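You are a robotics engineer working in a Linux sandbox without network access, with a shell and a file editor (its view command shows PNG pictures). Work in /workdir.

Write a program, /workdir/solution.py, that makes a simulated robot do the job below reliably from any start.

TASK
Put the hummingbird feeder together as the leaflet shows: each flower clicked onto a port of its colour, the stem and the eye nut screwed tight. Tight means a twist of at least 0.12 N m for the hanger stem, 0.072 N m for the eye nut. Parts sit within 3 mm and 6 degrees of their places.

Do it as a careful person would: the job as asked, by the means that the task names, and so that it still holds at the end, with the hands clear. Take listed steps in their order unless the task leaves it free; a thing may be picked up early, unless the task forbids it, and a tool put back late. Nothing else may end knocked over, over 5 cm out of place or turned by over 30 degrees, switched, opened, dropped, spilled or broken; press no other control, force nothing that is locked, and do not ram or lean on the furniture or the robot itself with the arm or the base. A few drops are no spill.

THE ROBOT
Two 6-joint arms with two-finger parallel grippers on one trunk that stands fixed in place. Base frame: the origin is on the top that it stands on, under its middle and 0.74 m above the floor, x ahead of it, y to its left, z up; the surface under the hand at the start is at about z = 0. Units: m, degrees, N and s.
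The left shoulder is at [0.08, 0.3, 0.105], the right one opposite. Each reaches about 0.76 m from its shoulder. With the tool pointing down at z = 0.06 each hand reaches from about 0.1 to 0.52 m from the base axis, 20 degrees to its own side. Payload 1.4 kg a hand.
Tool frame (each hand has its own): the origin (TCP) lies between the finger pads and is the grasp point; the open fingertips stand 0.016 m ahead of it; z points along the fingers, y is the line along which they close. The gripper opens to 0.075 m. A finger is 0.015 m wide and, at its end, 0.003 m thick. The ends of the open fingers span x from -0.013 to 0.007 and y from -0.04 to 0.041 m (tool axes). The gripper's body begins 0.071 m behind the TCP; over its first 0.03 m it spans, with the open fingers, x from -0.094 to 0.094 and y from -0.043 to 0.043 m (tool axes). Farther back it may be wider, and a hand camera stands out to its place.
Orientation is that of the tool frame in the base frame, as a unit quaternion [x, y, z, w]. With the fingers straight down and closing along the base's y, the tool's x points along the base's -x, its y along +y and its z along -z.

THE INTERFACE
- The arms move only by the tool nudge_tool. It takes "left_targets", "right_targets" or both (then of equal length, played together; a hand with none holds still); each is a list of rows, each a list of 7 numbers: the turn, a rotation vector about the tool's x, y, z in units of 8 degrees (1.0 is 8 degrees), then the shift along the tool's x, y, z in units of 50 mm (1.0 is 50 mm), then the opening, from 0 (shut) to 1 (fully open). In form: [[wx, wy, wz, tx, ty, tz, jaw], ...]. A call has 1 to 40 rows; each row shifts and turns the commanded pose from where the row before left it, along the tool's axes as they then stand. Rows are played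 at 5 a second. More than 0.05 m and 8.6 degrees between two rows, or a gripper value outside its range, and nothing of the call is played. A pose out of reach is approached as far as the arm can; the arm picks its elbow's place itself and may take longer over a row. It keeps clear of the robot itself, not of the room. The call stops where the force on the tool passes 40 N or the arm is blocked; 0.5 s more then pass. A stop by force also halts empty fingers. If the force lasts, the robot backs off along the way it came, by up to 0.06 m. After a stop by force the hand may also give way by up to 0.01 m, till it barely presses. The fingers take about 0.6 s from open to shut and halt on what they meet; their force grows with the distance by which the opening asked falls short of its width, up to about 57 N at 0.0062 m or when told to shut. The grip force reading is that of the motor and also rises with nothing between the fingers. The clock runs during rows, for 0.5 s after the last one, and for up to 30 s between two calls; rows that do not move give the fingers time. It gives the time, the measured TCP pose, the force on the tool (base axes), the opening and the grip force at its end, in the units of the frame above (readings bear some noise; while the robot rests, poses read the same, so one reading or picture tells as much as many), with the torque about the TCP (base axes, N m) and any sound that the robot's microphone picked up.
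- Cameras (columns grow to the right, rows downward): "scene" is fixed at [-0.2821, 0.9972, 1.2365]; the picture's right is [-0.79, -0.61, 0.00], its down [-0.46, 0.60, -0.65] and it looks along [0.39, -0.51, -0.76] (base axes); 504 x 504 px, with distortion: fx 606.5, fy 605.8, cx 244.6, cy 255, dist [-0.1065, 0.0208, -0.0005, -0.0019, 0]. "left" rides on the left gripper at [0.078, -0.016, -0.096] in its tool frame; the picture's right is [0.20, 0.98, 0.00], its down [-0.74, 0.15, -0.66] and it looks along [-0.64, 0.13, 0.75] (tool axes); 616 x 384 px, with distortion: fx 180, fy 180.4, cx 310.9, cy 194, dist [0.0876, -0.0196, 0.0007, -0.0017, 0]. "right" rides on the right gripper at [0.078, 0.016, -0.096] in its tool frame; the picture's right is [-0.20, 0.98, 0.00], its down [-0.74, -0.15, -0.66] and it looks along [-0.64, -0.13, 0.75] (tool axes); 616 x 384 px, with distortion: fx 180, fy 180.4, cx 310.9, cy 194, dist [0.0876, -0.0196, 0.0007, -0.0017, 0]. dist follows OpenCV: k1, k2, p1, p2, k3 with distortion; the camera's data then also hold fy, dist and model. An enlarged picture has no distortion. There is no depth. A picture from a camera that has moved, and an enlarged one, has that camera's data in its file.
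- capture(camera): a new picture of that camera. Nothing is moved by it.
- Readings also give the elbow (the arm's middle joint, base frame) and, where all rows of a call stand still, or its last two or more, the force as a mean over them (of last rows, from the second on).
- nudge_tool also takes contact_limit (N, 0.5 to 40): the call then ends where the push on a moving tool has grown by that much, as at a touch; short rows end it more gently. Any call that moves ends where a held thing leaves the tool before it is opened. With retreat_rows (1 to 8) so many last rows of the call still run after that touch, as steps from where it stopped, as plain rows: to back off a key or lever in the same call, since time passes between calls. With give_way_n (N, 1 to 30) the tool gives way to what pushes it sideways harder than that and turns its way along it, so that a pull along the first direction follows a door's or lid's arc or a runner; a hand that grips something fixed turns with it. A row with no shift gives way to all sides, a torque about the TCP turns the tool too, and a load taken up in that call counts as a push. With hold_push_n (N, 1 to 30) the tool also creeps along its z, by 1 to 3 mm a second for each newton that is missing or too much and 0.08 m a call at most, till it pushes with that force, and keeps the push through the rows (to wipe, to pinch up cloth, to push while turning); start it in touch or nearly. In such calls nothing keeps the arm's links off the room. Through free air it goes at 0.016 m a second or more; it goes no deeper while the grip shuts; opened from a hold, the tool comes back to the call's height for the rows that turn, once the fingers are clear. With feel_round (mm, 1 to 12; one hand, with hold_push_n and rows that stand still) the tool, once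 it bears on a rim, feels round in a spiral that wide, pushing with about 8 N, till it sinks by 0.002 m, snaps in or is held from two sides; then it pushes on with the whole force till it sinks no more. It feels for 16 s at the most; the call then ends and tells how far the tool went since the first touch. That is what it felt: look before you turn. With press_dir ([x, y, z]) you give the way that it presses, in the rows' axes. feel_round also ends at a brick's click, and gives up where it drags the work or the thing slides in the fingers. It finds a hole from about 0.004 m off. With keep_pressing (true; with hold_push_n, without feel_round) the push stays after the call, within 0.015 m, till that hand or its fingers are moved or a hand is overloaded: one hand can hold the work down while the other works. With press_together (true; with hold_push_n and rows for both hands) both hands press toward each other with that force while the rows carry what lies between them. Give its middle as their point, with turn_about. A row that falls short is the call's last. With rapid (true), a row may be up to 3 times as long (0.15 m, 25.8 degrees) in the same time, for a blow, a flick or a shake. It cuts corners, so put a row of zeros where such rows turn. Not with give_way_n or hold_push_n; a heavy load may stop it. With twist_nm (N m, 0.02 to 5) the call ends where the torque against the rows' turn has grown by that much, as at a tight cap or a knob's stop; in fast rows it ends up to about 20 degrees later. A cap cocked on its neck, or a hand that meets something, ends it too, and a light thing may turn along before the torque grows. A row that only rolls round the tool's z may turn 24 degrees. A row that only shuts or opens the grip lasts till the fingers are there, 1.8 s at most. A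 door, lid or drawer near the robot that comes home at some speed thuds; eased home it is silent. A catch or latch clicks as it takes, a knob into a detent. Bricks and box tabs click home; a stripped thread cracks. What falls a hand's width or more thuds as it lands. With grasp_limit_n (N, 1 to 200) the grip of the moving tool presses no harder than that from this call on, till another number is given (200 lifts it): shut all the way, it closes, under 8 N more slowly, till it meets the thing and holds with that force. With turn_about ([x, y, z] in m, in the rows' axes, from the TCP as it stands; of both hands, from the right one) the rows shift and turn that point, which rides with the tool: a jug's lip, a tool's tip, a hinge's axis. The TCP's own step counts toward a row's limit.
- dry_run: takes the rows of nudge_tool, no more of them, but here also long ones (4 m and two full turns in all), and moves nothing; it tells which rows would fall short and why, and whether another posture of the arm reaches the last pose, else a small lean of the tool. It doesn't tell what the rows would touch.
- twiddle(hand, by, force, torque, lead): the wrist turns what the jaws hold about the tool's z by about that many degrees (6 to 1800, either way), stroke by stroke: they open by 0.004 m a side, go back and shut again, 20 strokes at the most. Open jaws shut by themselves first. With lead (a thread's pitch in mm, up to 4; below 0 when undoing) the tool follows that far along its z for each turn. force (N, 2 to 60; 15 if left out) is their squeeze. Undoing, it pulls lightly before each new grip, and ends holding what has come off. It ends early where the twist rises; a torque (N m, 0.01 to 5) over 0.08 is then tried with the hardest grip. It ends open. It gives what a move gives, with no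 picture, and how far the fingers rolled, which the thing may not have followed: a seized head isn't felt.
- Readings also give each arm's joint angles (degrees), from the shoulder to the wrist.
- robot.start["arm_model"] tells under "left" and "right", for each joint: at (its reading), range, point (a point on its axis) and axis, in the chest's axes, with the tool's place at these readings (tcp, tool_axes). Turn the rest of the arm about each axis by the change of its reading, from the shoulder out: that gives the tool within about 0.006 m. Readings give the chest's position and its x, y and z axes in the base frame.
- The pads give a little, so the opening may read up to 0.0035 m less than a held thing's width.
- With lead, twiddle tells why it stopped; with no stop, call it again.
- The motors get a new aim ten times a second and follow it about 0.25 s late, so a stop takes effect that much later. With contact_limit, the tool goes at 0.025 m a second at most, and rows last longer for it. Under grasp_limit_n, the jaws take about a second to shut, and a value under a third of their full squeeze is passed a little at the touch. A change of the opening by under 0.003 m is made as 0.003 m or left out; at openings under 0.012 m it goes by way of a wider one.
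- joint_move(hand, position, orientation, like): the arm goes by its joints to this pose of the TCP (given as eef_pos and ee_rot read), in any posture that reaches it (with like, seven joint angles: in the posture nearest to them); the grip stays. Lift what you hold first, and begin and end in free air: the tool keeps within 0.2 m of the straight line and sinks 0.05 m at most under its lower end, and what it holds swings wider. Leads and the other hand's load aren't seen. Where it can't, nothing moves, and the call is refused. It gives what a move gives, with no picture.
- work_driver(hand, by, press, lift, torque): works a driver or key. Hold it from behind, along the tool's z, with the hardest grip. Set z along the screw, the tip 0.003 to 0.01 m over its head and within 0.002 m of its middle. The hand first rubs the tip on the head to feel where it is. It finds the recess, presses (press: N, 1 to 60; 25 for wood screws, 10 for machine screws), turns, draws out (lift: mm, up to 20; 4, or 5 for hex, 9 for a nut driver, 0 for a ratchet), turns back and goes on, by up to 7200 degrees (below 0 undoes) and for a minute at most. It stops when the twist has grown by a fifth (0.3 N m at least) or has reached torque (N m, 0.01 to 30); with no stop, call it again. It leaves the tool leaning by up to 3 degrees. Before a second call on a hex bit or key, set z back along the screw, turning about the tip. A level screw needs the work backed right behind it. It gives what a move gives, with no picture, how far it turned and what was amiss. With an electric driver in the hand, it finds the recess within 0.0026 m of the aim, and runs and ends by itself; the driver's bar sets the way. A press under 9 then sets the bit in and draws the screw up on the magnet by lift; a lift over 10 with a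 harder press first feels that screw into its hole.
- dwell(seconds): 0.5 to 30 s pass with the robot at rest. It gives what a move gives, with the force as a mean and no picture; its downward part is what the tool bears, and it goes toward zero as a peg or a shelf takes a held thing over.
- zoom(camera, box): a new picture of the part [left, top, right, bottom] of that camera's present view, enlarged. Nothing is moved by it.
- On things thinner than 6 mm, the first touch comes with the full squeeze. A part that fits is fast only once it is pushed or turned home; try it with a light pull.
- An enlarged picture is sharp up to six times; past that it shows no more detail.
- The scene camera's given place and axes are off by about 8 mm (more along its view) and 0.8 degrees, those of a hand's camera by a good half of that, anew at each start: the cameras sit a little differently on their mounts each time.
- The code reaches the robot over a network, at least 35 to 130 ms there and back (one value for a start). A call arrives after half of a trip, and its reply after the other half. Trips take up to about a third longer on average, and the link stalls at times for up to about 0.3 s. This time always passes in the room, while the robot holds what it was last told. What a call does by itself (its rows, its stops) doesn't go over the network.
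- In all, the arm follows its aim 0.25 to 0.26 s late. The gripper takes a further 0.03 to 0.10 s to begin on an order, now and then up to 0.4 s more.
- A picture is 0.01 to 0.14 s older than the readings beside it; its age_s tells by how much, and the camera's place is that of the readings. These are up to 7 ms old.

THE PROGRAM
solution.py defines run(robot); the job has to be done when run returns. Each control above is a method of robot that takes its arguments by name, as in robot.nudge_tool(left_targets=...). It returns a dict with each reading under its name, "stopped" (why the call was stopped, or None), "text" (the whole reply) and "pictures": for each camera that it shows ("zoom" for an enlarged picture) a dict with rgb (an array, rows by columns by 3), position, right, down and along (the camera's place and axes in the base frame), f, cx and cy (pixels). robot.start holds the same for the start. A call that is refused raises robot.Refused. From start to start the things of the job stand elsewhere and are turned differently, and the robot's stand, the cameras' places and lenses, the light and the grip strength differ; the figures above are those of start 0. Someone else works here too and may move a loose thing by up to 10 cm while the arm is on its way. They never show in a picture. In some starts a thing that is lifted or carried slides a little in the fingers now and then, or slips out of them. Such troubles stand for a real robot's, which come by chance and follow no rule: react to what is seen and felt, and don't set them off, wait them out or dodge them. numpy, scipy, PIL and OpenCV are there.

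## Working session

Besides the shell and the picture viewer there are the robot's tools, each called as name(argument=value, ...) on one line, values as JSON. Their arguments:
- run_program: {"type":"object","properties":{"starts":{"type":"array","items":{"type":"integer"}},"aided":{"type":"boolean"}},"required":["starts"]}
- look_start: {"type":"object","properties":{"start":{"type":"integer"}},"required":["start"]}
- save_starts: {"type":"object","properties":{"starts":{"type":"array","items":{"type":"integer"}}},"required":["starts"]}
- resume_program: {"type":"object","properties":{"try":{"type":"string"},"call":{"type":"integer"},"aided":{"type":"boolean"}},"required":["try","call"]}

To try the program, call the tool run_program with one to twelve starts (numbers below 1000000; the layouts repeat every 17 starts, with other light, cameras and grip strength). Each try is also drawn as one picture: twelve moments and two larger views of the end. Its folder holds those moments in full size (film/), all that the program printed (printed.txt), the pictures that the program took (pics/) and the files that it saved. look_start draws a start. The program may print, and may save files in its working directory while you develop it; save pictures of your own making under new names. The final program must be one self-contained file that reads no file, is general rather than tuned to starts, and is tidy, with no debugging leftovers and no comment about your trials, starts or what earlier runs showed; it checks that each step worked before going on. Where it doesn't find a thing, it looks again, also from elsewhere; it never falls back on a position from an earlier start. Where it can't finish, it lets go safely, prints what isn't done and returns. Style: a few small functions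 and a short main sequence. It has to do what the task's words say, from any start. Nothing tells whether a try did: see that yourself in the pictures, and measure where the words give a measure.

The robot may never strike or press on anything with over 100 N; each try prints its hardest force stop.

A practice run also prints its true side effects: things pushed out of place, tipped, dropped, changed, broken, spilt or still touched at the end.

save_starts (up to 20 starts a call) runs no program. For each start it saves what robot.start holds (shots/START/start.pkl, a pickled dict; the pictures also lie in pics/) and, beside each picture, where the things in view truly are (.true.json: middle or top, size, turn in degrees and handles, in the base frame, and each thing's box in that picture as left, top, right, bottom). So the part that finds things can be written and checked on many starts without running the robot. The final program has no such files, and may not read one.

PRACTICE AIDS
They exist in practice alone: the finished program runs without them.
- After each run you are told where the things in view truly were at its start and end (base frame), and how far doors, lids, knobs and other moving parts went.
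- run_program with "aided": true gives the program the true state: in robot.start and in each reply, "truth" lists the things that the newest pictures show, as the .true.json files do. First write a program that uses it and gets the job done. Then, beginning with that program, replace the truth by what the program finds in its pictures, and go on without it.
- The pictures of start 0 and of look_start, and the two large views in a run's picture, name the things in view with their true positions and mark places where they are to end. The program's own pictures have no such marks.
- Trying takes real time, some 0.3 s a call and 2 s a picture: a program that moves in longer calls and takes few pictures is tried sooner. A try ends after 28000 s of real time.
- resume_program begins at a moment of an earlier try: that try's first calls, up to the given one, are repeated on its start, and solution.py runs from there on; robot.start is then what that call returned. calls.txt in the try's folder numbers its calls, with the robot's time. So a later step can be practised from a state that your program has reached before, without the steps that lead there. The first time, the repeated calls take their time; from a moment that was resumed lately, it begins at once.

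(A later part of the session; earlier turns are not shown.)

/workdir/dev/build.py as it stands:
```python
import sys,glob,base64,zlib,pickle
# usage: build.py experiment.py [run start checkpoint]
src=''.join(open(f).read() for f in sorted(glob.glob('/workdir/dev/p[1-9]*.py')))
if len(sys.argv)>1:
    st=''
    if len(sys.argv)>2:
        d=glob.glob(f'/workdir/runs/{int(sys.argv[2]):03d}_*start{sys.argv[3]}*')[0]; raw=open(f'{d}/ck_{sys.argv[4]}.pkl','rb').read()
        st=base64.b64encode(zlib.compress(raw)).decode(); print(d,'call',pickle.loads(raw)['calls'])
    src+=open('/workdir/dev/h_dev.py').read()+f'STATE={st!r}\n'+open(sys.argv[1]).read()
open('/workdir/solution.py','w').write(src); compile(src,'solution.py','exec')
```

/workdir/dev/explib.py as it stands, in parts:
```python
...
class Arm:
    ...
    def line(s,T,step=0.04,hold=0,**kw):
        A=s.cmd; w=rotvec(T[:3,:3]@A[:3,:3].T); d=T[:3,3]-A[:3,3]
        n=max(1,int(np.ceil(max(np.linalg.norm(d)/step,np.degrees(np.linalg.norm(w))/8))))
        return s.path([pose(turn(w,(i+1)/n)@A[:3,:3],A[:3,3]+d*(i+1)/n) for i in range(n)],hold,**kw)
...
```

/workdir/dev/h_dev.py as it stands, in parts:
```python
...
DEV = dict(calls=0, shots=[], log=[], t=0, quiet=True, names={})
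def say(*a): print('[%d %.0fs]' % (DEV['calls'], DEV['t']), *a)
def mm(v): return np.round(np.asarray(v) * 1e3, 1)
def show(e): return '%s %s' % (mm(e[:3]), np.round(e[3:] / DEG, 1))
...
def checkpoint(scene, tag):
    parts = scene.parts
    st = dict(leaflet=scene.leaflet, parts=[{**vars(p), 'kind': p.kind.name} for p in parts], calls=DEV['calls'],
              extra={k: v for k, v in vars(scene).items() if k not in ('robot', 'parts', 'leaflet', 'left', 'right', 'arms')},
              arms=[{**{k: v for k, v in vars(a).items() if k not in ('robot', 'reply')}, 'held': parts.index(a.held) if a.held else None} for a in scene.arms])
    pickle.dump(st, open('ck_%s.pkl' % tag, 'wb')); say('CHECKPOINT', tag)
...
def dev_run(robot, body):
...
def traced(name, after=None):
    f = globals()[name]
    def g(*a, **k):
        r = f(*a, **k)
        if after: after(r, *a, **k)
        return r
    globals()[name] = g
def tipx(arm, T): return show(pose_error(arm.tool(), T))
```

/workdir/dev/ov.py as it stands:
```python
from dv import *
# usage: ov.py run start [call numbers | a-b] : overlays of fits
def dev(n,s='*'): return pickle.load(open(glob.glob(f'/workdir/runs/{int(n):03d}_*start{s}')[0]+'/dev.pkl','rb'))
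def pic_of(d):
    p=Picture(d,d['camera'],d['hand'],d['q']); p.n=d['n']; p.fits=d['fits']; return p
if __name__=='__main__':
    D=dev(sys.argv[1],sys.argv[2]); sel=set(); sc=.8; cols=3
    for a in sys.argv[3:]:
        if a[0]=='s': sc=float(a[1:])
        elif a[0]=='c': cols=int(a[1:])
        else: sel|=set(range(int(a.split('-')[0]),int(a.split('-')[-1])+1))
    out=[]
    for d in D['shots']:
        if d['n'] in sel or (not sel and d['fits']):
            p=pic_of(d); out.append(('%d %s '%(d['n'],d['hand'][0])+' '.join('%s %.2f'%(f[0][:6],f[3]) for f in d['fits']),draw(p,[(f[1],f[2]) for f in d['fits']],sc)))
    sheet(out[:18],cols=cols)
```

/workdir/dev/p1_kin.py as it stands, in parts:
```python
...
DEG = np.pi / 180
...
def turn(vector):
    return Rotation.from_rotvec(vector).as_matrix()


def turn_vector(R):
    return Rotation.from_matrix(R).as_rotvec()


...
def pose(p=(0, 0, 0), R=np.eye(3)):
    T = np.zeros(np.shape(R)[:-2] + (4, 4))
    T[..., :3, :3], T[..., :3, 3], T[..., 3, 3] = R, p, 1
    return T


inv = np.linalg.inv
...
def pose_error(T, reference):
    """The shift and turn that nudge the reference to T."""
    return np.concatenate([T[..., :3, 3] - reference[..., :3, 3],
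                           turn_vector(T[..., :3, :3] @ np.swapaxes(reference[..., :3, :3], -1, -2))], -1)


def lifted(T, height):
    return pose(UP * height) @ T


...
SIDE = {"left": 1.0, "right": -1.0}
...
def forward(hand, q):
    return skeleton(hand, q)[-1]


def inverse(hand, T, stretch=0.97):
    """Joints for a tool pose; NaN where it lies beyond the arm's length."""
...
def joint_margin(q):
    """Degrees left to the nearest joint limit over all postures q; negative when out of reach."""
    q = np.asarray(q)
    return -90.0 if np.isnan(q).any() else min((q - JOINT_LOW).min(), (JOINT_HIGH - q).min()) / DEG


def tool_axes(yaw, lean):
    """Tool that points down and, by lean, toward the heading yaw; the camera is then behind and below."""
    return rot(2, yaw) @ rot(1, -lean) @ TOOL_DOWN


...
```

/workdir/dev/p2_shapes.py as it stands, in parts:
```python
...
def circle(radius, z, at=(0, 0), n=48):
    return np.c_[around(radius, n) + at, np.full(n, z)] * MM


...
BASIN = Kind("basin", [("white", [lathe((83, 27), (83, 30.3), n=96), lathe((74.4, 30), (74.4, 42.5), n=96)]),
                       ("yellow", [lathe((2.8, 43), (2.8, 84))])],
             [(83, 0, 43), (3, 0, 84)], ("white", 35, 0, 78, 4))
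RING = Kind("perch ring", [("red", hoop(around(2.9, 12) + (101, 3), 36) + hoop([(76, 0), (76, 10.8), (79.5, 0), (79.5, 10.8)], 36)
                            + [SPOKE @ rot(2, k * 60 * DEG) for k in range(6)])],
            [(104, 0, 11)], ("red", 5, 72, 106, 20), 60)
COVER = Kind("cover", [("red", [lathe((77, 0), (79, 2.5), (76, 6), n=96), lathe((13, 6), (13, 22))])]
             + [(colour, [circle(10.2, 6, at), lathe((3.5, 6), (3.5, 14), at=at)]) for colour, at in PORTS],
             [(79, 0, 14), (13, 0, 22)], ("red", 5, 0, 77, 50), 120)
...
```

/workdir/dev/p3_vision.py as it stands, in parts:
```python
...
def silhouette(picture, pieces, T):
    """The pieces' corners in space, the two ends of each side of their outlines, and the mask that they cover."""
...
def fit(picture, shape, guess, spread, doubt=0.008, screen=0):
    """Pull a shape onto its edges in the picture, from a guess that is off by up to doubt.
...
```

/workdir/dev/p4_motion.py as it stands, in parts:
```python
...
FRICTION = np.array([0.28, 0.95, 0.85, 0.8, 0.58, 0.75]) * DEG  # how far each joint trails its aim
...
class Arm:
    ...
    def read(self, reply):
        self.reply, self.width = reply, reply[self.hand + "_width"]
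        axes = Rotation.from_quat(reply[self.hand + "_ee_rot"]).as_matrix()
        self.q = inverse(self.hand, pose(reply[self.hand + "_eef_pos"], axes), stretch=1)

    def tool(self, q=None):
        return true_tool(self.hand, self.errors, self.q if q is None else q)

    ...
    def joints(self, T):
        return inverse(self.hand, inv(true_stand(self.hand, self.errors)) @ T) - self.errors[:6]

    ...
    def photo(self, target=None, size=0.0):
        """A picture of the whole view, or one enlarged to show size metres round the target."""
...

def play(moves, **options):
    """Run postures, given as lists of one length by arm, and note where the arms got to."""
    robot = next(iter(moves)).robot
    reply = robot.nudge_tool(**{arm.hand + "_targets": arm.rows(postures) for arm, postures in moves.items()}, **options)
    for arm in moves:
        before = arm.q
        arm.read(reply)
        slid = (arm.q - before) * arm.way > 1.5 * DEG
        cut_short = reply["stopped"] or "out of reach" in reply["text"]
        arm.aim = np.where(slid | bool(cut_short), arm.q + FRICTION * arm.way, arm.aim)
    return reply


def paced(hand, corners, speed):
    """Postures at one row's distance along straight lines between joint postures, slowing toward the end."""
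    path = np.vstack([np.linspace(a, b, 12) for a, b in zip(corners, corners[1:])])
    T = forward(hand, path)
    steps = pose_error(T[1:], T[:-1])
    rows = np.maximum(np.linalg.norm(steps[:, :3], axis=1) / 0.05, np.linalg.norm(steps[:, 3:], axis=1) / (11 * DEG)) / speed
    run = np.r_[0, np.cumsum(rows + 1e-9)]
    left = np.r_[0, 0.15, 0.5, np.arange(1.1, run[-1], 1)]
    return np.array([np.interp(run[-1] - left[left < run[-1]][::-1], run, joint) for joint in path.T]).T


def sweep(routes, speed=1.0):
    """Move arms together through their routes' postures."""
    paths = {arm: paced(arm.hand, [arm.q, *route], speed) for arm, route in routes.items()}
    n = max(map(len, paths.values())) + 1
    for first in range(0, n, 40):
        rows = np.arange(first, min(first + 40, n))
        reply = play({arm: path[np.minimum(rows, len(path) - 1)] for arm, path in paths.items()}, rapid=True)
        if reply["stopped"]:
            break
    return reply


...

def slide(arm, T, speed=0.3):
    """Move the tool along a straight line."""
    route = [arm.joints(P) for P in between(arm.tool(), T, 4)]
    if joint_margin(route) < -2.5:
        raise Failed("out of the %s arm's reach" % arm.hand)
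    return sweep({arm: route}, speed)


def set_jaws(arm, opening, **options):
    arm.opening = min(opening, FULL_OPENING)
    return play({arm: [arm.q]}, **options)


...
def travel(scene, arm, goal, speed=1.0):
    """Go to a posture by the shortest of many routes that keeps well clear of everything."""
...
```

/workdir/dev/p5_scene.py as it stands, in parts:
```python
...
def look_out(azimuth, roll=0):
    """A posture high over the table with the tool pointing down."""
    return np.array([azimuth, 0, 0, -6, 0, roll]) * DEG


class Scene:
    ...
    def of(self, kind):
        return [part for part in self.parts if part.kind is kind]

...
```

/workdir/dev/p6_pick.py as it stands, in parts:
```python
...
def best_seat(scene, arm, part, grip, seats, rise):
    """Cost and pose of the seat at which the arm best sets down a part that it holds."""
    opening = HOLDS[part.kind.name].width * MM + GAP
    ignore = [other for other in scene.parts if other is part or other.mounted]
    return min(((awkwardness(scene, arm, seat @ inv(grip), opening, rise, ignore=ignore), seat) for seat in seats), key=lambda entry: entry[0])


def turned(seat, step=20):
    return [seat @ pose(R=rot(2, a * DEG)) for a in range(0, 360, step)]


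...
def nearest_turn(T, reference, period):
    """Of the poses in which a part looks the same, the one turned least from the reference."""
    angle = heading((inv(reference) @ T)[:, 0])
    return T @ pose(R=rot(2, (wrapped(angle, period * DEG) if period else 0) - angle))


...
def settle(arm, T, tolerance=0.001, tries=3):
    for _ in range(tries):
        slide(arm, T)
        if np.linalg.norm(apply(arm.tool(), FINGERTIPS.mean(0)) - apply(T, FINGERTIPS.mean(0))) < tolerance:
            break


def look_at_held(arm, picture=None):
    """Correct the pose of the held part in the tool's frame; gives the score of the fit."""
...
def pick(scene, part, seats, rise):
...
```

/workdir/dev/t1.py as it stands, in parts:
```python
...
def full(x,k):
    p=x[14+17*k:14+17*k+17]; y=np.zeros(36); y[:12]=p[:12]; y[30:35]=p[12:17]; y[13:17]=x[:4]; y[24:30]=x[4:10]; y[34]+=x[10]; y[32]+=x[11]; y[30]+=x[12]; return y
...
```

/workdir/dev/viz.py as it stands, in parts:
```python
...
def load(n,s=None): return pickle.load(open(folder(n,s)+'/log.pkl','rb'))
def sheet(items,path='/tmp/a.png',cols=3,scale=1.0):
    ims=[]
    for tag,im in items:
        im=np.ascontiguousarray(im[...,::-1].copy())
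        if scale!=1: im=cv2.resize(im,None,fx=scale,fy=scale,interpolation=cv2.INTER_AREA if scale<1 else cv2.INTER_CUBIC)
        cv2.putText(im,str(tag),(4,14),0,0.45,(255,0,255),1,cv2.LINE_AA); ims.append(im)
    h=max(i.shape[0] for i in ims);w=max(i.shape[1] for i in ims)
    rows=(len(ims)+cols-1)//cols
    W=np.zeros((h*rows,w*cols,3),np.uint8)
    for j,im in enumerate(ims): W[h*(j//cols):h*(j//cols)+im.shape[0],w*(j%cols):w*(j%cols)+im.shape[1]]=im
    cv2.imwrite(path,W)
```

```bash
cd /workdir/dev; cat > t12.py <<'E'
from ov import *
D=dev(sys.argv[1],sys.argv[2])
def qof(r,h): return inverse(h,pose(r[h+'_eef_pos'],Rotation.from_quat(r[h+'_ee_rot']).as_matrix()),1)
def jac(h,q): return np.array([pose_error(forward(h,q+d),forward(h,q))/1e-6 for d in np.eye(6)*1e-6]).T
h=sys.argv[3]
import pickle
st=pickle.load(open(f'/workdir/shots/{int(sys.argv[2])%17}/start.pkl','rb'))
C=forward(h,qof(st,h)); prev=qof(st,h); pc=prev; X=[];Y=[]
for l in D['log']:
    rows=l['args'].get(h+'_targets')
    if not rows: continue
    for r in rows:
        r=np.array(r); C=C@pose(r[3:6]*.05,turn(r[:3]*8*DEG))
    q=qof(l['r'],h); c=inverse(h,C,1); W=np.r_[l['r'][h+'_contact_force'],l['r'][h+'_torque']]; tau=-jac(h,q).T@W
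    print(l['n'],'cmd-q',(c-q)/DEG,'tau',tau); X.append(c-q); Y.append(tau)
X,Y=np.array(X),np.array(Y)
for j in range(6):
    a=np.polyfit(X[:,j],Y[:,j],1); print(j,a,np.std(Y[:,j]-np.polyval(a,X[:,j]))/a[0]/DEG)
print(D['log'][-1]['r']['text'])
E
python3 t12.py 9 12 left
```

```text
1 cmd-q [ 0.1  -0.63  1.14 -0.08  0.71 -0.58] tau [ 0.07  0.35  0.96  0.57  0.07 -0.05]
2 cmd-q [-0.25  0.86  0.43 -0.77  0.43 -0.73] tau [-0.22  0.56  0.11 -0.4  -0.15 -0.11]
5 cmd-q [-0.48 -0.8  -0.83  0.62 -0.21  0.88] tau [-0.19 -0.56 -0.44  0.2  -0.18  0.14]
10 cmd-q [-0.32 -0.76 -0.59 -0.58  0.52  1.05] tau [-0.13 -0.57 -0.58 -0.09 -0.21  0.06]
13 cmd-q [ 0.42 -0.66 -0.94  0.31 -0.42 -0.29] tau [ 0.1  -0.61 -0.69 -0.12 -0.08  0.  ]
16 cmd-q [ 0.09  0.68 -0.82  0.5  -0.36 -0.83] tau [ 0.13 -0.41 -1.07 -0.55  0.12 -0.09]
21 cmd-q [-0.13  0.52 -0.56 -0.67 -0.27 -0.76] tau [-0.19 -0.29 -0.77 -0.51 -0.01 -0.1 ]
24 cmd-q [ 0.01 -0.39 -0.61 -0.23 -0.15 -0.4 ] tau [-0.01 -0.38 -0.87 -0.5   0.11 -0.13]
27 cmd-q [-0.04  0.83  0.44  0.32 -0.09  0.63] tau [-0.08  0.28  0.36  0.06 -0.04  0.05]
32 cmd-q [ 0.02  0.49  0.44 -0.82  0.02  0.83] tau [0.06 0.46 0.43 0.01 0.09 0.04]
36 cmd-q [0.12 0.93 0.48 0.68 0.53 0.49] tau [ 0.11  0.49  0.34 -0.14  0.08  0.04]
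38 cmd-q [-0.37  0.84 -0.65 -0.72 -0.3  -0.61] tau [-0.32 -0.25 -1.36 -1.1  -0.19 -0.08]
40 cmd-q [-0.44  1.11 -0.83 -1.02 -0.38 -0.82] tau [-0.21 -0.13 -1.61 -1.37 -0.08 -0.15]
41 cmd-q [-0.57  1.35 -1.16 -1.02 -0.31 -0.41] tau [-0.04 -0.2  -1.22 -0.97  0.05 -0.18]
42 cmd-q [-0.54  1.2  -0.94 -1.12 -0.2  -0.18] tau [-0.07 -0.17 -1.41 -1.18 -0.03 -0.19]
43 cmd-q [-0.56 -1.39 -1.07  1.05 -0.17 -0.16] tau [-0.14 -0.67 -0.22  0.35 -0.01 -0.03]
45 cmd-q [0.06 0.82 0.63 0.72 0.17 0.81] tau [-0.06  0.13 -0.34 -0.43 -0.04  0.06]
47 cmd-q [ 0.29 -1.34  1.07 -1.06 -0.6  -0.62] tau [ 0.18  0.27  1.38  1.1   0.02 -0.08]
49 cmd-q [ 0.04  0.85  1.07 -1.1  -0.6  -0.47] tau [ 0.25  0.21  0.13 -0.09  0.03 -0.06]
51 cmd-q [ 0.06  0.99  0.99 -0.92 -0.72 -0.49] tau [-0.06  0.42 -0.03 -0.38 -0.08 -0.05]
52 cmd-q [ 0.11  1.18  1.22 -1.43 -0.29 -0.42] tau [ 0.04  1.84  1.89  0.4   0.13 -0.09]
54 cmd-q [ 0.18  1.25  1.23 -1.55 -0.4  -0.49] tau [ 0.13 -0.07  0.08  0.1   0.05  0.  ]
55 cmd-q [ 0.04 -1.48 -0.56  0.32 -0.24 -0.26] tau [-0.15 -0.67 -0.35  0.21 -0.14  0.03]
0 [20.07 -0.  ] 0.298367942758157
1 [16.11 -0.08] 1.744655222240943
2 [47.37 -0.21] 0.6105732592862555
3 [ 8.14 -0.16] 3.9875635296399747
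4 [-1.09 -0.02] -5.339359954946892
5 [ 6.14 -0.02] 0.5036163292803311
time_s: 86.7
left_eef_pos: [0.3179, 0.0817, 0.1036]
left_ee_rot: [0.325, 0.946, -0.001, -0.018]
left_contact_force: [0.5, 0.2, -2.2]
left_torque: [0.02, -0.06, -0.01]
left_width: 0.02
left_grasp_force: 0.1
left_joint angles: [39.6, 26.5, 0.0, 77.1, 78.4, 89.2, 1.7]
left_elbow: [0.1659, 0.2119, 0.341]
right_eef_pos: [0.2458, -0.4309, 0.1934]
right_ee_rot: [0.299, 0.948, -0.03, 0.108]
right_contact_force: [1.5, -0.8, 0.7]
right_torque: [-0.03, 0.04, 0.01]
right_width: 0.075
right_grasp_force: 0.1
right_joint angles: [-35.4, -9.9, 0.0, 97.0, 80.0, 89.5, -0.3]
right_elbow: [0.039, -0.2851, 0.365]
left joints allow a turn about the tool's z of: [120.0, -120.0]
chest position: [0.0001, 0.0002, 0.105]
chest axes: [[1.0, 0.0, 0.0], [0.0, 1.0, 0.0], [0.0, 0.0, 1.0]]
```

```bash
cd /workdir/dev; cat > x2.py <<'E'
def raw(arm,aim,n=1,**o):
    step=inv(forward(arm.hand,arm.aim))@forward(arm.hand,aim); arm.aim=aim
    rows=[np.r_[turn_vector(step[:3,:3])/(8*DEG),step[:3,3]/.05,arm.opening/.075].tolist()]+[[0]*6+[arm.opening/.075]]*(n-1)
    r=arm.robot.nudge_tool(**{arm.hand+'_targets':rows},**o); arm.read(r); return r
def st(arm,t=''):
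    r=arm.reply; say(t,mm(arm.tool()[:3,3]),'aim-q',np.round((arm.aim-arm.q)/DEG,2).tolist(),'F',r.get('left_mean force',r['left_contact_force']),r['left_torque'])
def body(scene):
    a=scene.left; a.opening=0
    T=pose([.30,.30,.06],tool_axes(0,0))
    travel(scene,a,a.joints(T))
    for sgn,n,d in((1,10,.1),(-1,8,.25),(-1,8,.1),(1,8,.25),(1,8,.1)):
        for k in range(n):
            raw(a,a.aim+sgn*d*DEG*np.array([.5,1,-1,1,.7,.8]))
    slide(a,T); slide(a,pose([.30,.30,.022],tool_axes(0,0))); st(a)
    for k in range(10):
        raw(a,inverse('left',lifted(forward('left',a.aim),-.003)),3); st(a,'press')
    slide(a,T); slide(a,pose([.30,.30,.03],tool_axes(0,0))); st(a)
    r=play({a:[a.joints(pose([.30,.30,z],tool_axes(0,0))) for z in np.arange(.028,-.01,-.002)]},contact_limit=6); st(a,'contact')
    raw(a,a.aim,3); st(a,'still')
    raw(a,a.aim,10,hold_push_n=20); st(a,'push')
    raw(a,a.aim,3); st(a,'still')
    raw(a,a.aim,3,hold_push_n=20,feel_round=3); st(a,'feel')
    raw(a,a.aim,3); st(a,'still')
    slide(a,T); st(a); slide(a,T); st(a)
def run(robot): dev_run(robot,body)
E
python3 build.py x2.py 9 12 ring_done
```

```text
/workdir/runs/009_start12 call 56
```

resume_program(try="009_start12", call=56)

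```text
start 12: the program ran to its end; ended at 171 s after 65 calls; force stops 0; side effects: none; picture: runs/010_start12/film.png
truly, at the start (base frame, m): nectar basin middle [0.255, -0.001, 0.042], turned -175.0 degrees; perch ring middle [0.317, 0.245, 0.006], turned 171.0 degrees; feeder cover middle [0.259, -0.203, 0.011], turned -173.0 degrees; sealing ring middle [0.272, 0.476, 0.004], turned -14.0 degrees; rain guard middle [0.462, -0.134, 0.014], turned -155.0 degrees; ant moat middle [0.266, -0.405, 0.013], turned -117.0 degrees; yellow feeding flower middle [0.166, -0.403, 0.006], turned 158.0 degrees; white feeding flower middle [0.176, -0.351, 0.006], turned 109.0 degrees; yellow feeding flower middle [0.463, -0.277, 0.006], turned 107.0 degrees; white feeding flower middle [0.536, -0.425, 0.006], turned 153.0 degrees; yellow feeding flower middle [0.571, -0.339, 0.006], turned -66.0 degrees; white feeding flower middle [0.388, -0.333, 0.006], turned -42.0 degrees; hanger stem middle [0.254, 0.432, 0.061], turned -83.0 degrees; eye nut middle [0.172, 0.537, 0.013], turned -134.0 degrees; leaflet middle [0.599, 0.249, 0.133], turned -90.0 degrees
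truly, at the end (base frame, m): nectar basin middle [0.255, -0.001, 0.042], turned -175.0 degrees; perch ring middle [0.255, 0.0, 0.036], turned 170.0 degrees; feeder cover middle [0.259, -0.203, 0.011], turned -173.0 degrees; sealing ring middle [0.272, 0.476, 0.004], turned -14.0 degrees; rain guard middle [0.462, -0.134, 0.014], turned -155.0 degrees; ant moat middle [0.266, -0.405, 0.013], turned -117.0 degrees; yellow feeding flower middle [0.166, -0.403, 0.006], turned 158.0 degrees; white feeding flower middle [0.176, -0.351, 0.006], turned 109.0 degrees; yellow feeding flower middle [0.463, -0.277, 0.006], turned 107.0 degrees; white feeding flower middle [0.536, -0.425, 0.006], turned 153.0 degrees; yellow feeding flower middle [0.571, -0.339, 0.006], turned -66.0 degrees; white feeding flower middle [0.388, -0.333, 0.006], turned -42.0 degrees; hanger stem middle [0.254, 0.432, 0.061], turned -83.0 degrees; eye nut middle [0.172, 0.537, 0.013], turned -134.0 degrees; leaflet middle [0.599, 0.249, 0.133], turned -90.0 degrees
7  16.3] aim-q [0.24, 1.41, 1.05, -1.57, -0.43, -0.58] F [-0.22, 0.32, 6.18] [0.06, 0.0, 0.03]
[105 131s] press [298.9 299.8  16.2] aim-q [0.22, 1.7, 1.43, -2.25, -0.43, -0.56] F [-0.06, -0.23, 8.8] [0.04, 0.0, 0.01]
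[106 132s] press [298.9 299.7  16.1] aim-q [0.24, 2.03, 1.78, -2.93, -0.43, -0.58] F [0.35, 0.04, 11.2] [0.07, 0.0, 0.03]
[107 133s] press [298.5 300.3  16.1] aim-q [0.1, 2.46, 2.04, -3.61, -0.43, -0.56] F [0.83, -0.55, 13.34] [0.06, -0.02, 0.02]
[108 135s] press [298.4 300.3  16. ] aim-q [0.1, 2.82, 2.35, -4.28, -0.43, -0.56] F [1.05, -0.66, 15.61] [0.05, 0.0, 0.08]
[109 136s] press [298.4 299.9  15.9] aim-q [0.13, 3.17, 2.68, -4.96, -0.31, -0.48] F [0.87, -0.41, 18.06] [0.04, 0.02, 0.03]
[110 137s] press [298.4 300.3  15.8] aim-q [0.04, 3.53, 3.0, -5.64, -0.32, -0.49] F [1.47, -0.51, 20.57] [0.07, 0.03, 0.06]
[111 138s] press [298.5 300.2  15.6] aim-q [0.06, 3.86, 3.32, -6.3, -0.32, -0.51] F [0.26, -0.1, 23.73] [0.04, 0.0, 0.04]
[113 142s]  [298.3 299.9  27.7] aim-q [-0.17, 0.95, 0.85, -0.8, 0.41, 0.42] F [-1.1, 1.6, 2.0] [-0.02, 0.07, -0.04]
[114 145s]   ~ nudge_tool stopped in row 12 (left hand): the force on the tool changed by as much as was asked; the commanded pose now lies on the row's line, as far along as the tool got stopped in row 12 (left hand): the force on the tool changed by as much as was asked; the commanded pose now lies on the row's line, as far along as the tool got
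[114 145s] contact [299.5 299.5  16.6] aim-q [-0.28, 0.95, 0.85, -0.8, 0.58, -0.75] F [-0.6, 1.0, 1.9] [-0.02, -0.03, 0.01]
[115 146s] still [299.  299.8  16.9] aim-q [-0.32, 0.87, 0.98, -1.07, 0.58, -0.59] F [-1.71, 0.21, 0.2] [-0.04, -0.02, 0.07]
[116 149s] push [299.7 299.9  15.6] aim-q [-0.29, 0.81, 0.77, -0.58, 0.47, -0.74] F [0.37, 0.2, 15.04] [0.0, -0.06, 0.09]
[117 150s] still [299.7 299.9  15.6] aim-q [-0.29, 0.81, 0.77, -0.58, 0.47, -0.74] F [1.25, -0.02, 21.7] [-0.08, -0.11, 0.08]
[118 167s]   ~ nudge_tool None the left tool went since the first touch: [0.0, -0.0001, 0.0]
[118 167s] feel [299.7 300.3  16. ] aim-q [0.14, 0.85, 0.82, -0.67, -0.22, -0.38] F [-0.35, 0.03, 10.14] [0.02, -0.05, 0.11]
[119 168s] still [299.7 300.3  16. ] aim-q [0.16, 0.85, 0.82, -0.67, -0.22, -0.28] F [2.07, -0.75, 10.0] [0.04, -0.04, 0.07]
[120 170s]  [298.  299.7  53.2] aim-q [0.21, -0.95, -0.85, 0.8, -0.38, 0.54] F [-0.7, -1.0, -1.7] [0.07, 0.01, -0.05]
[121 171s]  [299.8 300.   60. ] aim-q [0.31, -1.02, -0.85, 0.8, 0.46, -0.76] F [0.3, -0.4, -1.6] [-0.04, -0.04, 0.01]
```

```bash
cd /workdir/dev; head -5 ../runs/010*/printed.txt; cat > t13.py <<'E'
from ov import *
import matplotlib; matplotlib.use('Agg'); import matplotlib.pyplot as plt
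D=dev(sys.argv[1],sys.argv[2]); h='left'
def qof(r,h): return inverse(h,pose(r[h+'_eef_pos'],Rotation.from_quat(r[h+'_ee_rot']).as_matrix()),1)
L=D['log'][:43]
A=np.array([l['aims'][h][0] for l in L])/DEG; Q=np.array([qof(l['r'],h) for l in L])/DEG
f,ax=plt.subplots(2,3,figsize=(13,7))
for j,a in enumerate(ax.ravel()): a.plot(A[:,j]-Q[0,j],Q[:,j]-Q[0,j],'.-'); a.grid(); a.set_title('J%d'%(j+1))
plt.tight_layout(); plt.savefig('/tmp/a.png',dpi=80)
E
python3 t13.py 10 12 || echo nompl
```

```text
[101 126s]  [299.7 299.9  22.3] aim-q [0.18, 0.95, 0.85, -0.8, -0.43, -0.64] F [-1.0, -0.3, 1.8] [0.07, 0.04, 0.04]
[102 127s] press [299.2 300.2  19. ] aim-q [0.12, 1.04, 0.67, -0.71, -0.43, -0.58] F [-0.31, -0.54, 1.99] [0.0, 0.01, 0.07]
[103 129s] press [298.8 299.7  16.5] aim-q [0.24, 1.11, 0.7, -0.92, -0.43, -0.58] F [-0.13, -0.06, 3.58] [0.04, 0.04, 0.05]
[104 130s] press [298.8 299.7  16.3] aim-q [0.24, 1.41, 1.05, -1.57, -0.43, -0.58] F [-0.22, 0.32, 6.18] [0.06, 0.0, 0.03]
[105 131s] press [298.9 299.8  16.2] aim-q [0.22, 1.7, 1.43, -2.25, -0.43, -0.56] F [-0.06, -0.23, 8.8] [0.04, 0.0, 0.01]
nomplTraceback (most recent call last):
  File "/workdir/dev/t13.py", line 2, in <module>
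    import matplotlib; matplotlib.use('Agg'); import matplotlib.pyplot as plt
    ^^^^^^^^^^^^^^^^^
ModuleNotFoundError: No module named 'matplotlib'
```

```bash
cd /workdir/dev; cat > t13.py <<'E'
from ov import *
D=dev(sys.argv[1],sys.argv[2]); h='left'
def qof(r,h): return inverse(h,pose(r[h+'_eef_pos'],Rotation.from_quat(r[h+'_ee_rot']).as_matrix()),1)
L=D['log'][:43]
A=np.array([l['aims'][h][0] for l in L])/DEG; Q=np.array([qof(l['r'],h) for l in L])/DEG
ims=[]
for j in range(6):
    im=np.full((300,380,3),255,np.uint8); u=lambda a,q:(int(230+a*90),int(110-q*120))
    for g in np.arange(-3,3.1,.5): cv2.line(im,u(g,-3),u(g,3),(220,220,220)); cv2.line(im,u(-3,g),u(3,g),(220,220,220))
    P=np.array([u(a,q) for a,q in zip(A[:,j]-Q[0,j],Q[:,j]-Q[0,j])])+(np.array([-80,80]) if j==2 else 0)
    cv2.polylines(im,[P],False,(0,0,255)); [cv2.circle(im,tuple(map(int,p)),2,(0,0,0),-1) for p in P]; ims.append(('J%d'%(j+1),im))
sheet(ims)
E
python3 t13.py 10 12
```

```text
(no output)
```

View /tmp/a.png

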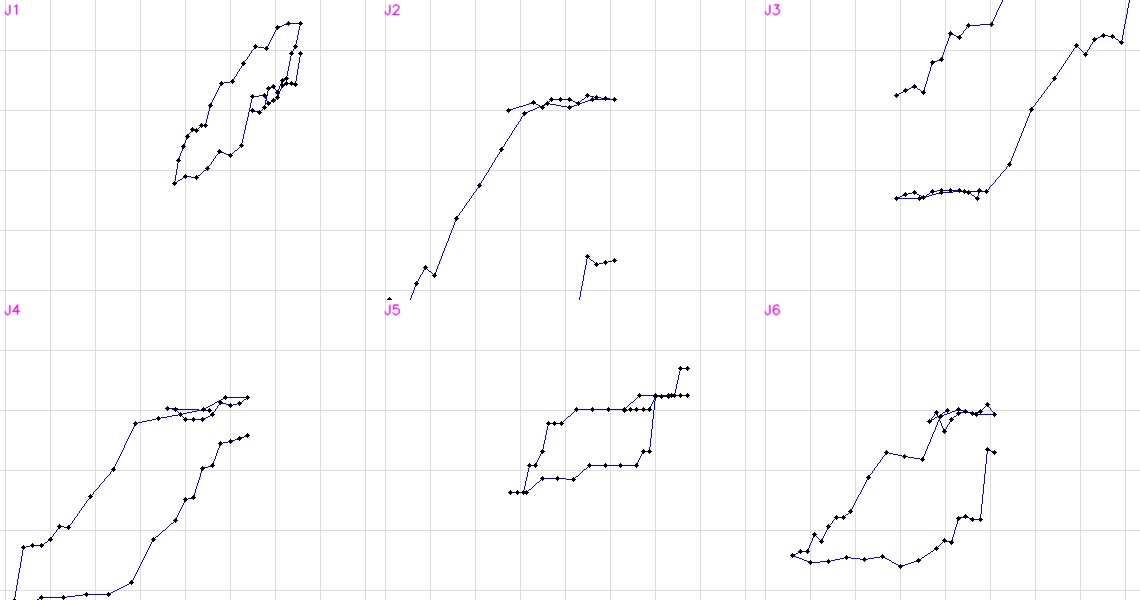

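```bash
cd /workdir/dev; python3 - <<'E'
import re
s=open('p4_motion.py').read()
old=s[s.index('def play(moves'):s.index('def paced(')]
new='''def play(moves, touching=False, **options):
    """Run postures, given as lists of one length by arm, and note where the arms got to."""
    robot = next(iter(moves)).robot
    reply = robot.nudge_tool(**{arm.hand + "_targets": arm.rows(postures) for arm, postures in moves.items()}, **options)
    cut_short = bool(reply["stopped"]) or "out of reach" in reply["text"]
    for arm in moves:
        before = arm.q
        arm.read(reply)
        if cut_short or not touching:
            slid = cut_short | ((arm.q - before) * arm.way > 1.5 * DEG)
            arm.aim = arm.q + np.where(slid, FRICTION * arm.way, np.clip(arm.aim - arm.q, -FRICTION, FRICTION))
    return reply


'''
s=s.replace(old,new)
s=s.replace('def sweep(routes, speed=1.0):','def sweep(routes, speed=1.0, touching=False):').replace("for arm, path in paths.items()}, rapid=True)","for arm, path in paths.items()}, touching, rapid=True)")
s=s.replace('def slide(arm, T, speed=0.3):','def slide(arm, T, speed=0.3, touching=False):').replace('return sweep({arm: route}, speed)','return sweep({arm: route}, speed, touching)')
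s=s.replace('return play({arm: [arm.q]}, **options)','return play({arm: [arm.q]}, True, **options)')
open('p4_motion.py','w').write(s)
E
cat > xt.py <<'E'
traced('slide',lambda r,arm,T,*a,**k: say('slide err',tipx(arm,T),'F',arm.reply[arm.hand+'_contact_force']))
traced('travel',lambda r,scene,arm,goal,*a,**k: say('travel',arm.hand,goal/DEG,'err',tipx(arm,arm.tool(goal))))
traced('look_at',lambda r,arm,part,*a,**k: say('look',part.kind.name,r,mm(part.place)))
traced('look_at_held',lambda r,arm,*a,**k: say('held %.2f'%r,'width',mm(arm.width),mm(arm.grip[:3,3]),'axis',mm((arm.tool()@arm.grip)[:2,2])*.0573))
def run(robot): dev_run(robot,body)
E
sed -i "s#+open(sys.argv\[1\]).read()#+open('/workdir/dev/xt.py').read()+open(sys.argv[1]).read()#" build.py
cat > x3.py <<'E'
def body(scene):
    DEV['quiet']=False
    basin,ring,cover=scene.of(BASIN)[0],scene.of(RING)[0],scene.of(COVER)[0]
    seats=turned(lifted(basin.pose,.040),10)
    arm=pick(scene,cover,seats,.06); checkpoint(scene,'cover_held')
    cost,seat=best_seat(scene,arm,cover,arm.grip,seats,.06)
    over=lifted(seat,.056)@inv(arm.grip)
    aside=pose(over[:3,1]*(1,1,0)*.11*np.sign(over[:3,1]@(cover.place-basin.place)))@over
    travel(scene,arm,arm.joints(aside),.6)
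    p=arm.photo(); look_at_held(arm,p)
    T,C,sc=fit(p,BASIN.shape,basin.pose,(.01,.01,.003,.01,.01,.5),.008,silhouette(p,COVER.shape[0][1],arm.tool()@arm.grip)[2])
    say('basin %.2f'%sc,mm(T[:3,3]),mm(np.sqrt(np.diag(C))[:3])); basin.pose=pose(T[:3,3])
    seat=nearest_turn(lifted(basin.pose,.040),arm.tool()@arm.grip,0)
    settle(arm,lifted(seat,.052)@inv(arm.grip),.0006,4); look_at_held(arm,arm.photo()); scene.seat=seat
    checkpoint(scene,'cover_over')
    for h in (.047,.038):
        slide(arm,lifted(seat,h)@inv(arm.grip),.1,h<.045)
    look_at_held(arm,arm.photo())
    arm.robot.nudge_tool(**{arm.hand+'_targets':[[0]*7]*2},hold_push_n=8,feel_round=4,press_dir=(-arm.tool()[2,:3]).tolist()); 
    arm.read(DEV['log'][-1]['r']); say('cover-seat',show(pose_error(arm.tool()@arm.grip,seat)),arm.reply[arm.hand+'_contact_force'])
    look_at_held(arm,arm.photo())
E
python3 build.py x3.py 9 12 ring_done
```

```text
/workdir/runs/009_start12 call 56
```

resume_program(try="009_start12", call=56)

```text
start 12: the program ran to its end; ended at 130 s after 21 calls; force stops 0; side effects: hfeed cover is still touched; picture: runs/011_start12/film.png
truly, at the start (base frame, m): nectar basin middle [0.255, -0.001, 0.042], turned -175.0 degrees; perch ring middle [0.317, 0.245, 0.006], turned 171.0 degrees; feeder cover middle [0.259, -0.203, 0.011], turned -173.0 degrees; sealing ring middle [0.272, 0.476, 0.004], turned -14.0 degrees; rain guard middle [0.462, -0.134, 0.014], turned -155.0 degrees; ant moat middle [0.266, -0.405, 0.013], turned -117.0 degrees; yellow feeding flower middle [0.166, -0.403, 0.006], turned 158.0 degrees; white feeding flower middle [0.176, -0.351, 0.006], turned 109.0 degrees; yellow feeding flower middle [0.463, -0.277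, 0.006], turned 107.0 degrees; white feeding flower middle [0.536, -0.425, 0.006], turned 153.0 degrees; yellow feeding flower middle [0.571, -0.339, 0.006], turned -66.0 degrees; white feeding flower middle [0.388, -0.333, 0.006], turned -42.0 degrees; hanger stem middle [0.254, 0.432, 0.061], turned -83.0 degrees; eye nut middle [0.172, 0.537, 0.013], turned -134.0 degrees; leaflet middle [0.599, 0.249, 0.133], turned -90.0 degrees
truly, at the end (base frame, m): nectar basin middle [0.256, -0.001, 0.042], turned -174.0 degrees; perch ring middle [0.256, 0.0, 0.036], turned 170.0 degrees; feeder cover middle [0.257, -0.002, 0.053], turned -168.0 degrees; sealing ring middle [0.272, 0.476, 0.004], turned -14.0 degrees; rain guard middle [0.462, -0.134, 0.014], turned -155.0 degrees; ant moat middle [0.266, -0.405, 0.013], turned -117.0 degrees; yellow feeding flower middle [0.166, -0.403, 0.006], turned 158.0 degrees; white feeding flower middle [0.176, -0.351, 0.006], turned 109.0 degrees; yellow feeding flower middle [0.463, -0.277, 0.006], turned 107.0 degrees; white feeding flower middle [0.536, -0.425, 0.006], turned 153.0 degrees; yellow feeding flower middle [0.571, -0.339, 0.006], turned -66.0 degrees; white feeding flower middle [0.388, -0.333, 0.006], turned -42.0 degrees; hanger stem middle [0.254, 0.432, 0.061], turned -83.0 degrees; eye nut middle [0.172, 0.537, 0.013], turned -134.0 degrees; leaflet middle [0.599, 0.249, 0.133], turned -90.0 degrees
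[57 91s] travel left [-68.6  54.5 -50.8 -27.    1.3   5.3] err [-2.2 -0.  -2. ] [ 0.4 -0.1 -0.2]
[58 91s] look cover True [ 258.6 -200.6    3.9]
[59 93s] slide err [ 0.5  0.8 -9.1] [ 1.   0.2 -0.2] F [3.2, -9.2, 0.6]
[60 93s] look cover True [ 260.4 -200.6    5.1]
[61 94s] slide err [0.5 1.  1.3] [ 0.1 -0.2  0. ] F [2.6, -10.0, 0.5]
[62 95s] slide err [0.7 0.  1.1] [-0.3 -0.2 -0.1] F [-0.3, 1.5, 0.1]
[64 98s] slide err [ 0.6 -0.9  5.9] [-0.7 -0.3 -0.1] F [-3.9, 8.0, -3.8]
[65 98s] held 0.91 width 26.7 [10.1  0.3 24.6] axis [-0.4  1.2]
[65 98s] CHECKPOINT cover_held
[66 101s] travel left [-74.4   8.3   6.4 -37.7   4.6  13.4] err [ 1.4  0.5 -3.2] [0.1 0.2 0.3]
[67 101s] held 0.91 width 26.7 [10.2  0.2 24.7] axis [ 0.2 -0.2]
[67 101s] basin 0.79 [253.2   1.7   1. ] [0.3 0.1 0.3]
[68 104s] slide err [-1.7 -0.2 -0.7] [-0.3  0.2 -0.1] F [-1.3, 1.1, -1.9]
[69 105s] slide err [-0.4  2.1 -0.6] [ 0.2  0.  -0.1] F [-3.3, 2.8, -3.7]
[70 106s] slide err [-0.5  0.8  1. ] [-0.  -0.  -0.2] F [-2.6, 3.3, -3.2]
[71 107s] slide err [ 0.1 -0.6  1. ] [-0.1 -0.1  0.1] F [-2.6, 3.4, -2.9]
[72 107s] held 0.88 width 26.7 [10.3  0.2 24.6] axis [-0.1  0.1]
[72 107s] CHECKPOINT cover_over
[73 109s] slide err [-0.1 -0.5  1. ] [ 0.  -0.2  0. ] F [-0.4, -0.2, 2.4]
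[74 111s] slide err [0.8 0.3 0.6] [-0.1  0.  -0. ] F [-1.1, 0.4, 1.8]
[75 111s] held 0.87 width 26.7 [10.3  0.2 24.5] axis [0.  0.1]
[76 130s]   ~ nudge_tool None the left tool went since the first touch: [0.0004, -0.0002, -0.0008]
[76 130s] cover-seat [ 2.4 -0.5  0.6] [-2.7 -1.7 -1.1] [-0.5, -2.9, 7.5]
[77 130s] held 0.86 width 26.5 [10.8  0.2 23.5] axis [-0.1  0.1]
```

```bash
cd /workdir/dev; cat > t11.py <<'E'
from ov import *
# usage: t11 run start hand [prevrun...]
def qof(r,h): return inverse(h,pose(r[h+'_eef_pos'],Rotation.from_quat(r[h+'_ee_rot']).as_matrix()),1)
h=sys.argv[3]; L=dev(sys.argv[1],sys.argv[2])['log']; n0=L[0]['n']
for r in sys.argv[4:]: L=[l for l in dev(r,sys.argv[2])['log'] if l['n']<L[0]['n']]+L
st=pickle.load(open(f'/workdir/shots/{int(sys.argv[2])%17}/start.pkl','rb'))
C=forward(h,qof(st,h)); prev=qof(st,h); pc=prev
for l in L:
    rows=l['args'].get(h+'_targets')
    if not rows: continue
    for r in rows:
        r=np.array(r); C=C@pose(r[3:6]*.05,turn(r[:3]*8*DEG))
    q=qof(l['r'],h); c=inverse(h,C,1)
    if l['n']>=n0: print(l['n'],len(rows),'dq',(q-prev)/DEG,'dcmd',(c-pc)/DEG,'cmd-q',(c-q)/DEG)
    prev=q; pc=c
E
python3 t11.py 11 12 left 9; python3 ov.py 11 12
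```

```text
57 10 dq [-29.25  28.17 -37.85 -15.23   2.34   3.58] dcmd [-29.48  30.18 -35.82 -15.49   3.48   4.43] cmd-q [-0.2   0.53  1.48  0.06  0.89  0.59]
59 5 dq [ 0.83 -0.33  6.72 -5.72 -0.44 -1.03] dcmd [ 1.29 -3.39  7.1  -7.38 -1.69 -2.13] cmd-q [ 0.27 -2.53  1.86 -1.6  -0.35 -0.51]
61 3 dq [ 0.19 -1.49  3.96 -3.48  0.01  0.19] dcmd [ 0.26 -1.16  3.66 -3.51 -0.16  1.38] cmd-q [ 0.33 -2.21  1.56 -1.62 -0.52  0.67]
62 2 dq [ 0.02 -0.24  0.58 -0.74 -0.16 -0.06] dcmd [ 0.    1.91 -1.89  0.01 -0.16  0.11] cmd-q [ 0.31 -0.06 -0.91 -0.88 -0.52  0.84]
63 1 dq [ 0.06  0.15 -0.37 -0.08 -0.12  0.48] dcmd [ 0.  0.  0. -0. -0.  0.] cmd-q [ 0.25 -0.21 -0.54 -0.8  -0.39  0.35]
64 5 dq [ 0.08  0.42 -8.78  7.6  -0.09 -0.19] dcmd [-0.    0.96 -8.68  8.3  -0.    0.  ] cmd-q [ 0.16  0.32 -0.44 -0.11 -0.31  0.54]
66 11 dq [ -6.5  -44.67  55.5   -8.88   3.87   8.8 ] dcmd [ -7.22 -46.74  57.06 -10.33   4.99   9.02] cmd-q [-0.56 -1.74  1.11 -1.56  0.81  0.77]
68 11 dq [ 18.41  -2.14   3.13  -1.75  -7.67 -16.89] dcmd [ 19.18  -0.01   0.95  -1.29  -8.97 -18.41] cmd-q [ 0.21  0.39 -1.07 -1.1  -0.49 -0.75]
69 2 dq [ 0.22  0.04 -0.15  0.45  0.26 -0.33] dcmd [-0.    0.32 -0.57  2.03  1.46  0.  ] cmd-q [-0.01  0.67 -1.49  0.48  0.71 -0.42]
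70 2 dq [-0.11  0.05 -0.39  0.16 -0.02  0.06] dcmd [-0.47  0.28 -0.42  0.    0.01  1.41] cmd-q [-0.36  0.9  -1.53  0.32  0.74  0.92]
71 2 dq [-0.07  0.23 -0.23 -0.11  0.13  0.31] dcmd [ 0.    0.23 -0.01 -1.6   0.    0.17] cmd-q [-0.29  0.9  -1.3  -1.16  0.61  0.78]
73 5 dq [-0.09  0.06  1.06 -1.08  0.1  -0.1 ] dcmd [ 0.    0.02  2.73 -1.23 -0.   -1.46] cmd-q [-0.2   0.86  0.38 -1.32  0.5  -0.59]
74 5 dq [ 0.31  0.13  2.02 -2.14 -0.38 -0.24] dcmd [ 0.51  0.18  2.09 -2.19 -1.08  0.  ] cmd-q [-0.    0.9   0.45 -1.37 -0.2  -0.35]
76 2 dq [  0.18  -1.1   10.83 -12.8   -0.51  -1.07] dcmd [0. 0. 0. 0. 0. 0.] cmd-q [ -0.18   2.01 -10.38  11.43   0.31   0.72]
```

View /tmp/a.png

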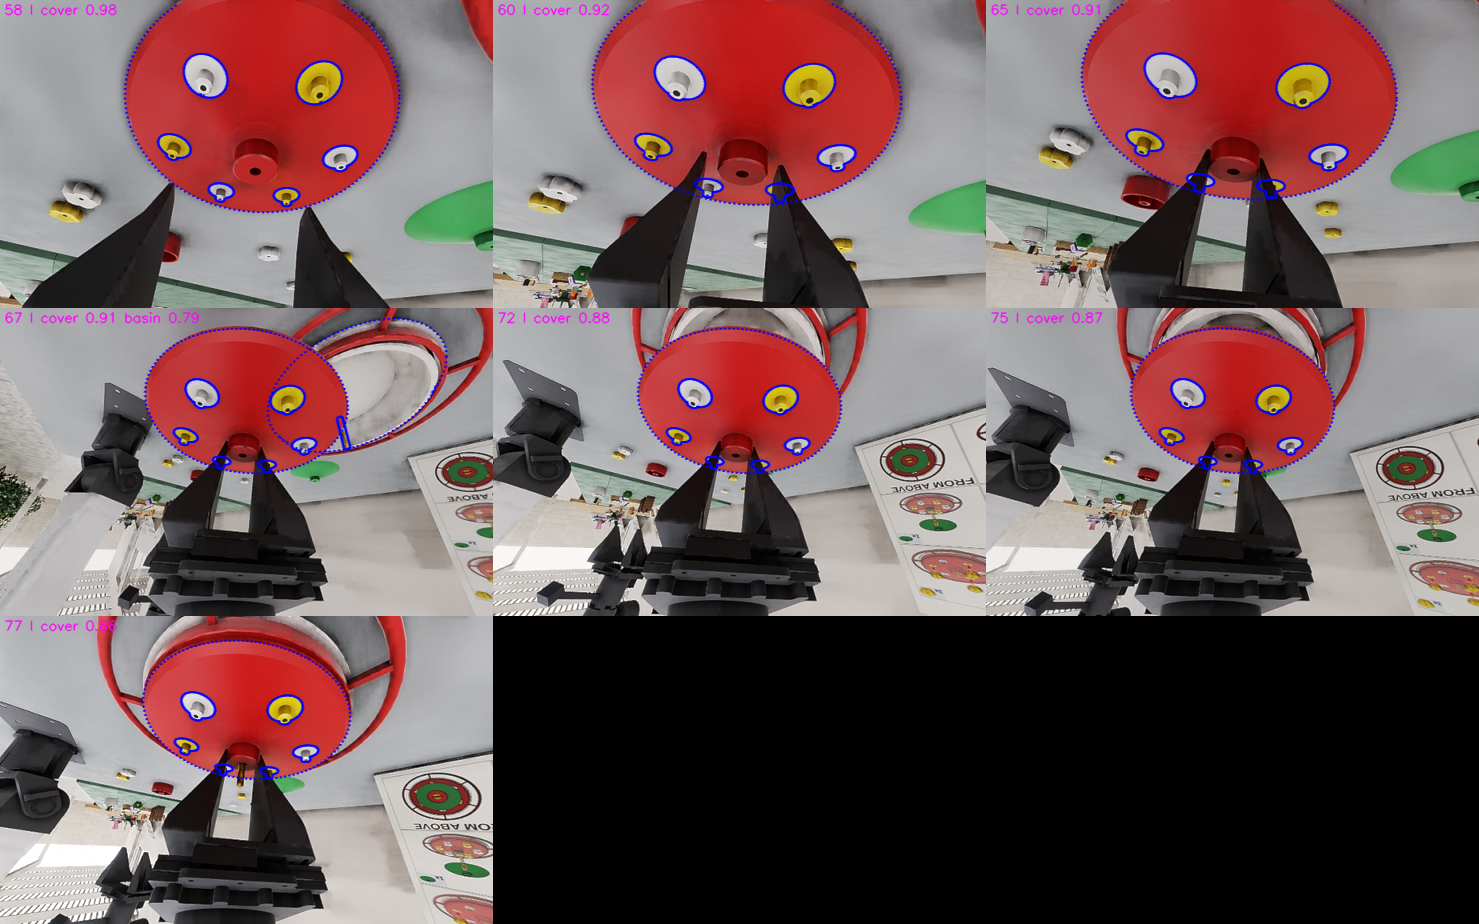

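```bash
cd /workdir/dev; cat > x4.py <<'E'
def body(scene):
    sweep({arm: [arm.joints(pose(lifted(arm.tool(), 0.055)[:3, 3], tool_axes(0, 9 * DEG))), look_out(0)] for arm in scene.arms})
    sweep({arm:[look_out(100*SIDE[arm.hand])] for arm in scene.arms})
    for q2,q3,lean in((-35,25,5),(-15,10,5),(0,0,8),(15,-12,15),(30,-30,25),(45,-55,35),(20,-15,40)):
        q=np.array([0,q2,q3,-lean-q2-q3,0,0])*DEG
        G={a:q+np.array([100*SIDE[a.hand],0,0,0,0,0])*DEG for a in scene.arms}
        sweep({a:[G[a]] for a in scene.arms},.7)
        d=np.array([2,2,-2,2,2,2])*DEG
        for s in (1,-1,1,-1): sweep({a:[G[a]+s*d] for a in scene.arms},.2)
E
python3 build.py x4.py; python3 - <<'E'
exec(open('/workdir/dev/p1_kin.py').read())
for q2,q3,lean in((-35,25,5),(-15,10,5),(0,0,8),(15,-12,15),(30,-30,25),(45,-55,35),(20,-15,40)):
    q=np.array([0,q2,q3,-lean-q2-q3,0,0])*DEG; print(forward('left',q)[:3,3].round(3),joint_margin(q))
E
```

```text
[0.137 0.3   0.18 ] -8.499999999999998
[0.228 0.3   0.198] -3.5
[0.315 0.3   0.185] 4.5
[0.416 0.3   0.164] 14.500000000000002
[0.519 0.3   0.157] 21.499999999999996
[0.599 0.3   0.171] 21.499999999999996
[0.54  0.3   0.179] 41.5
```

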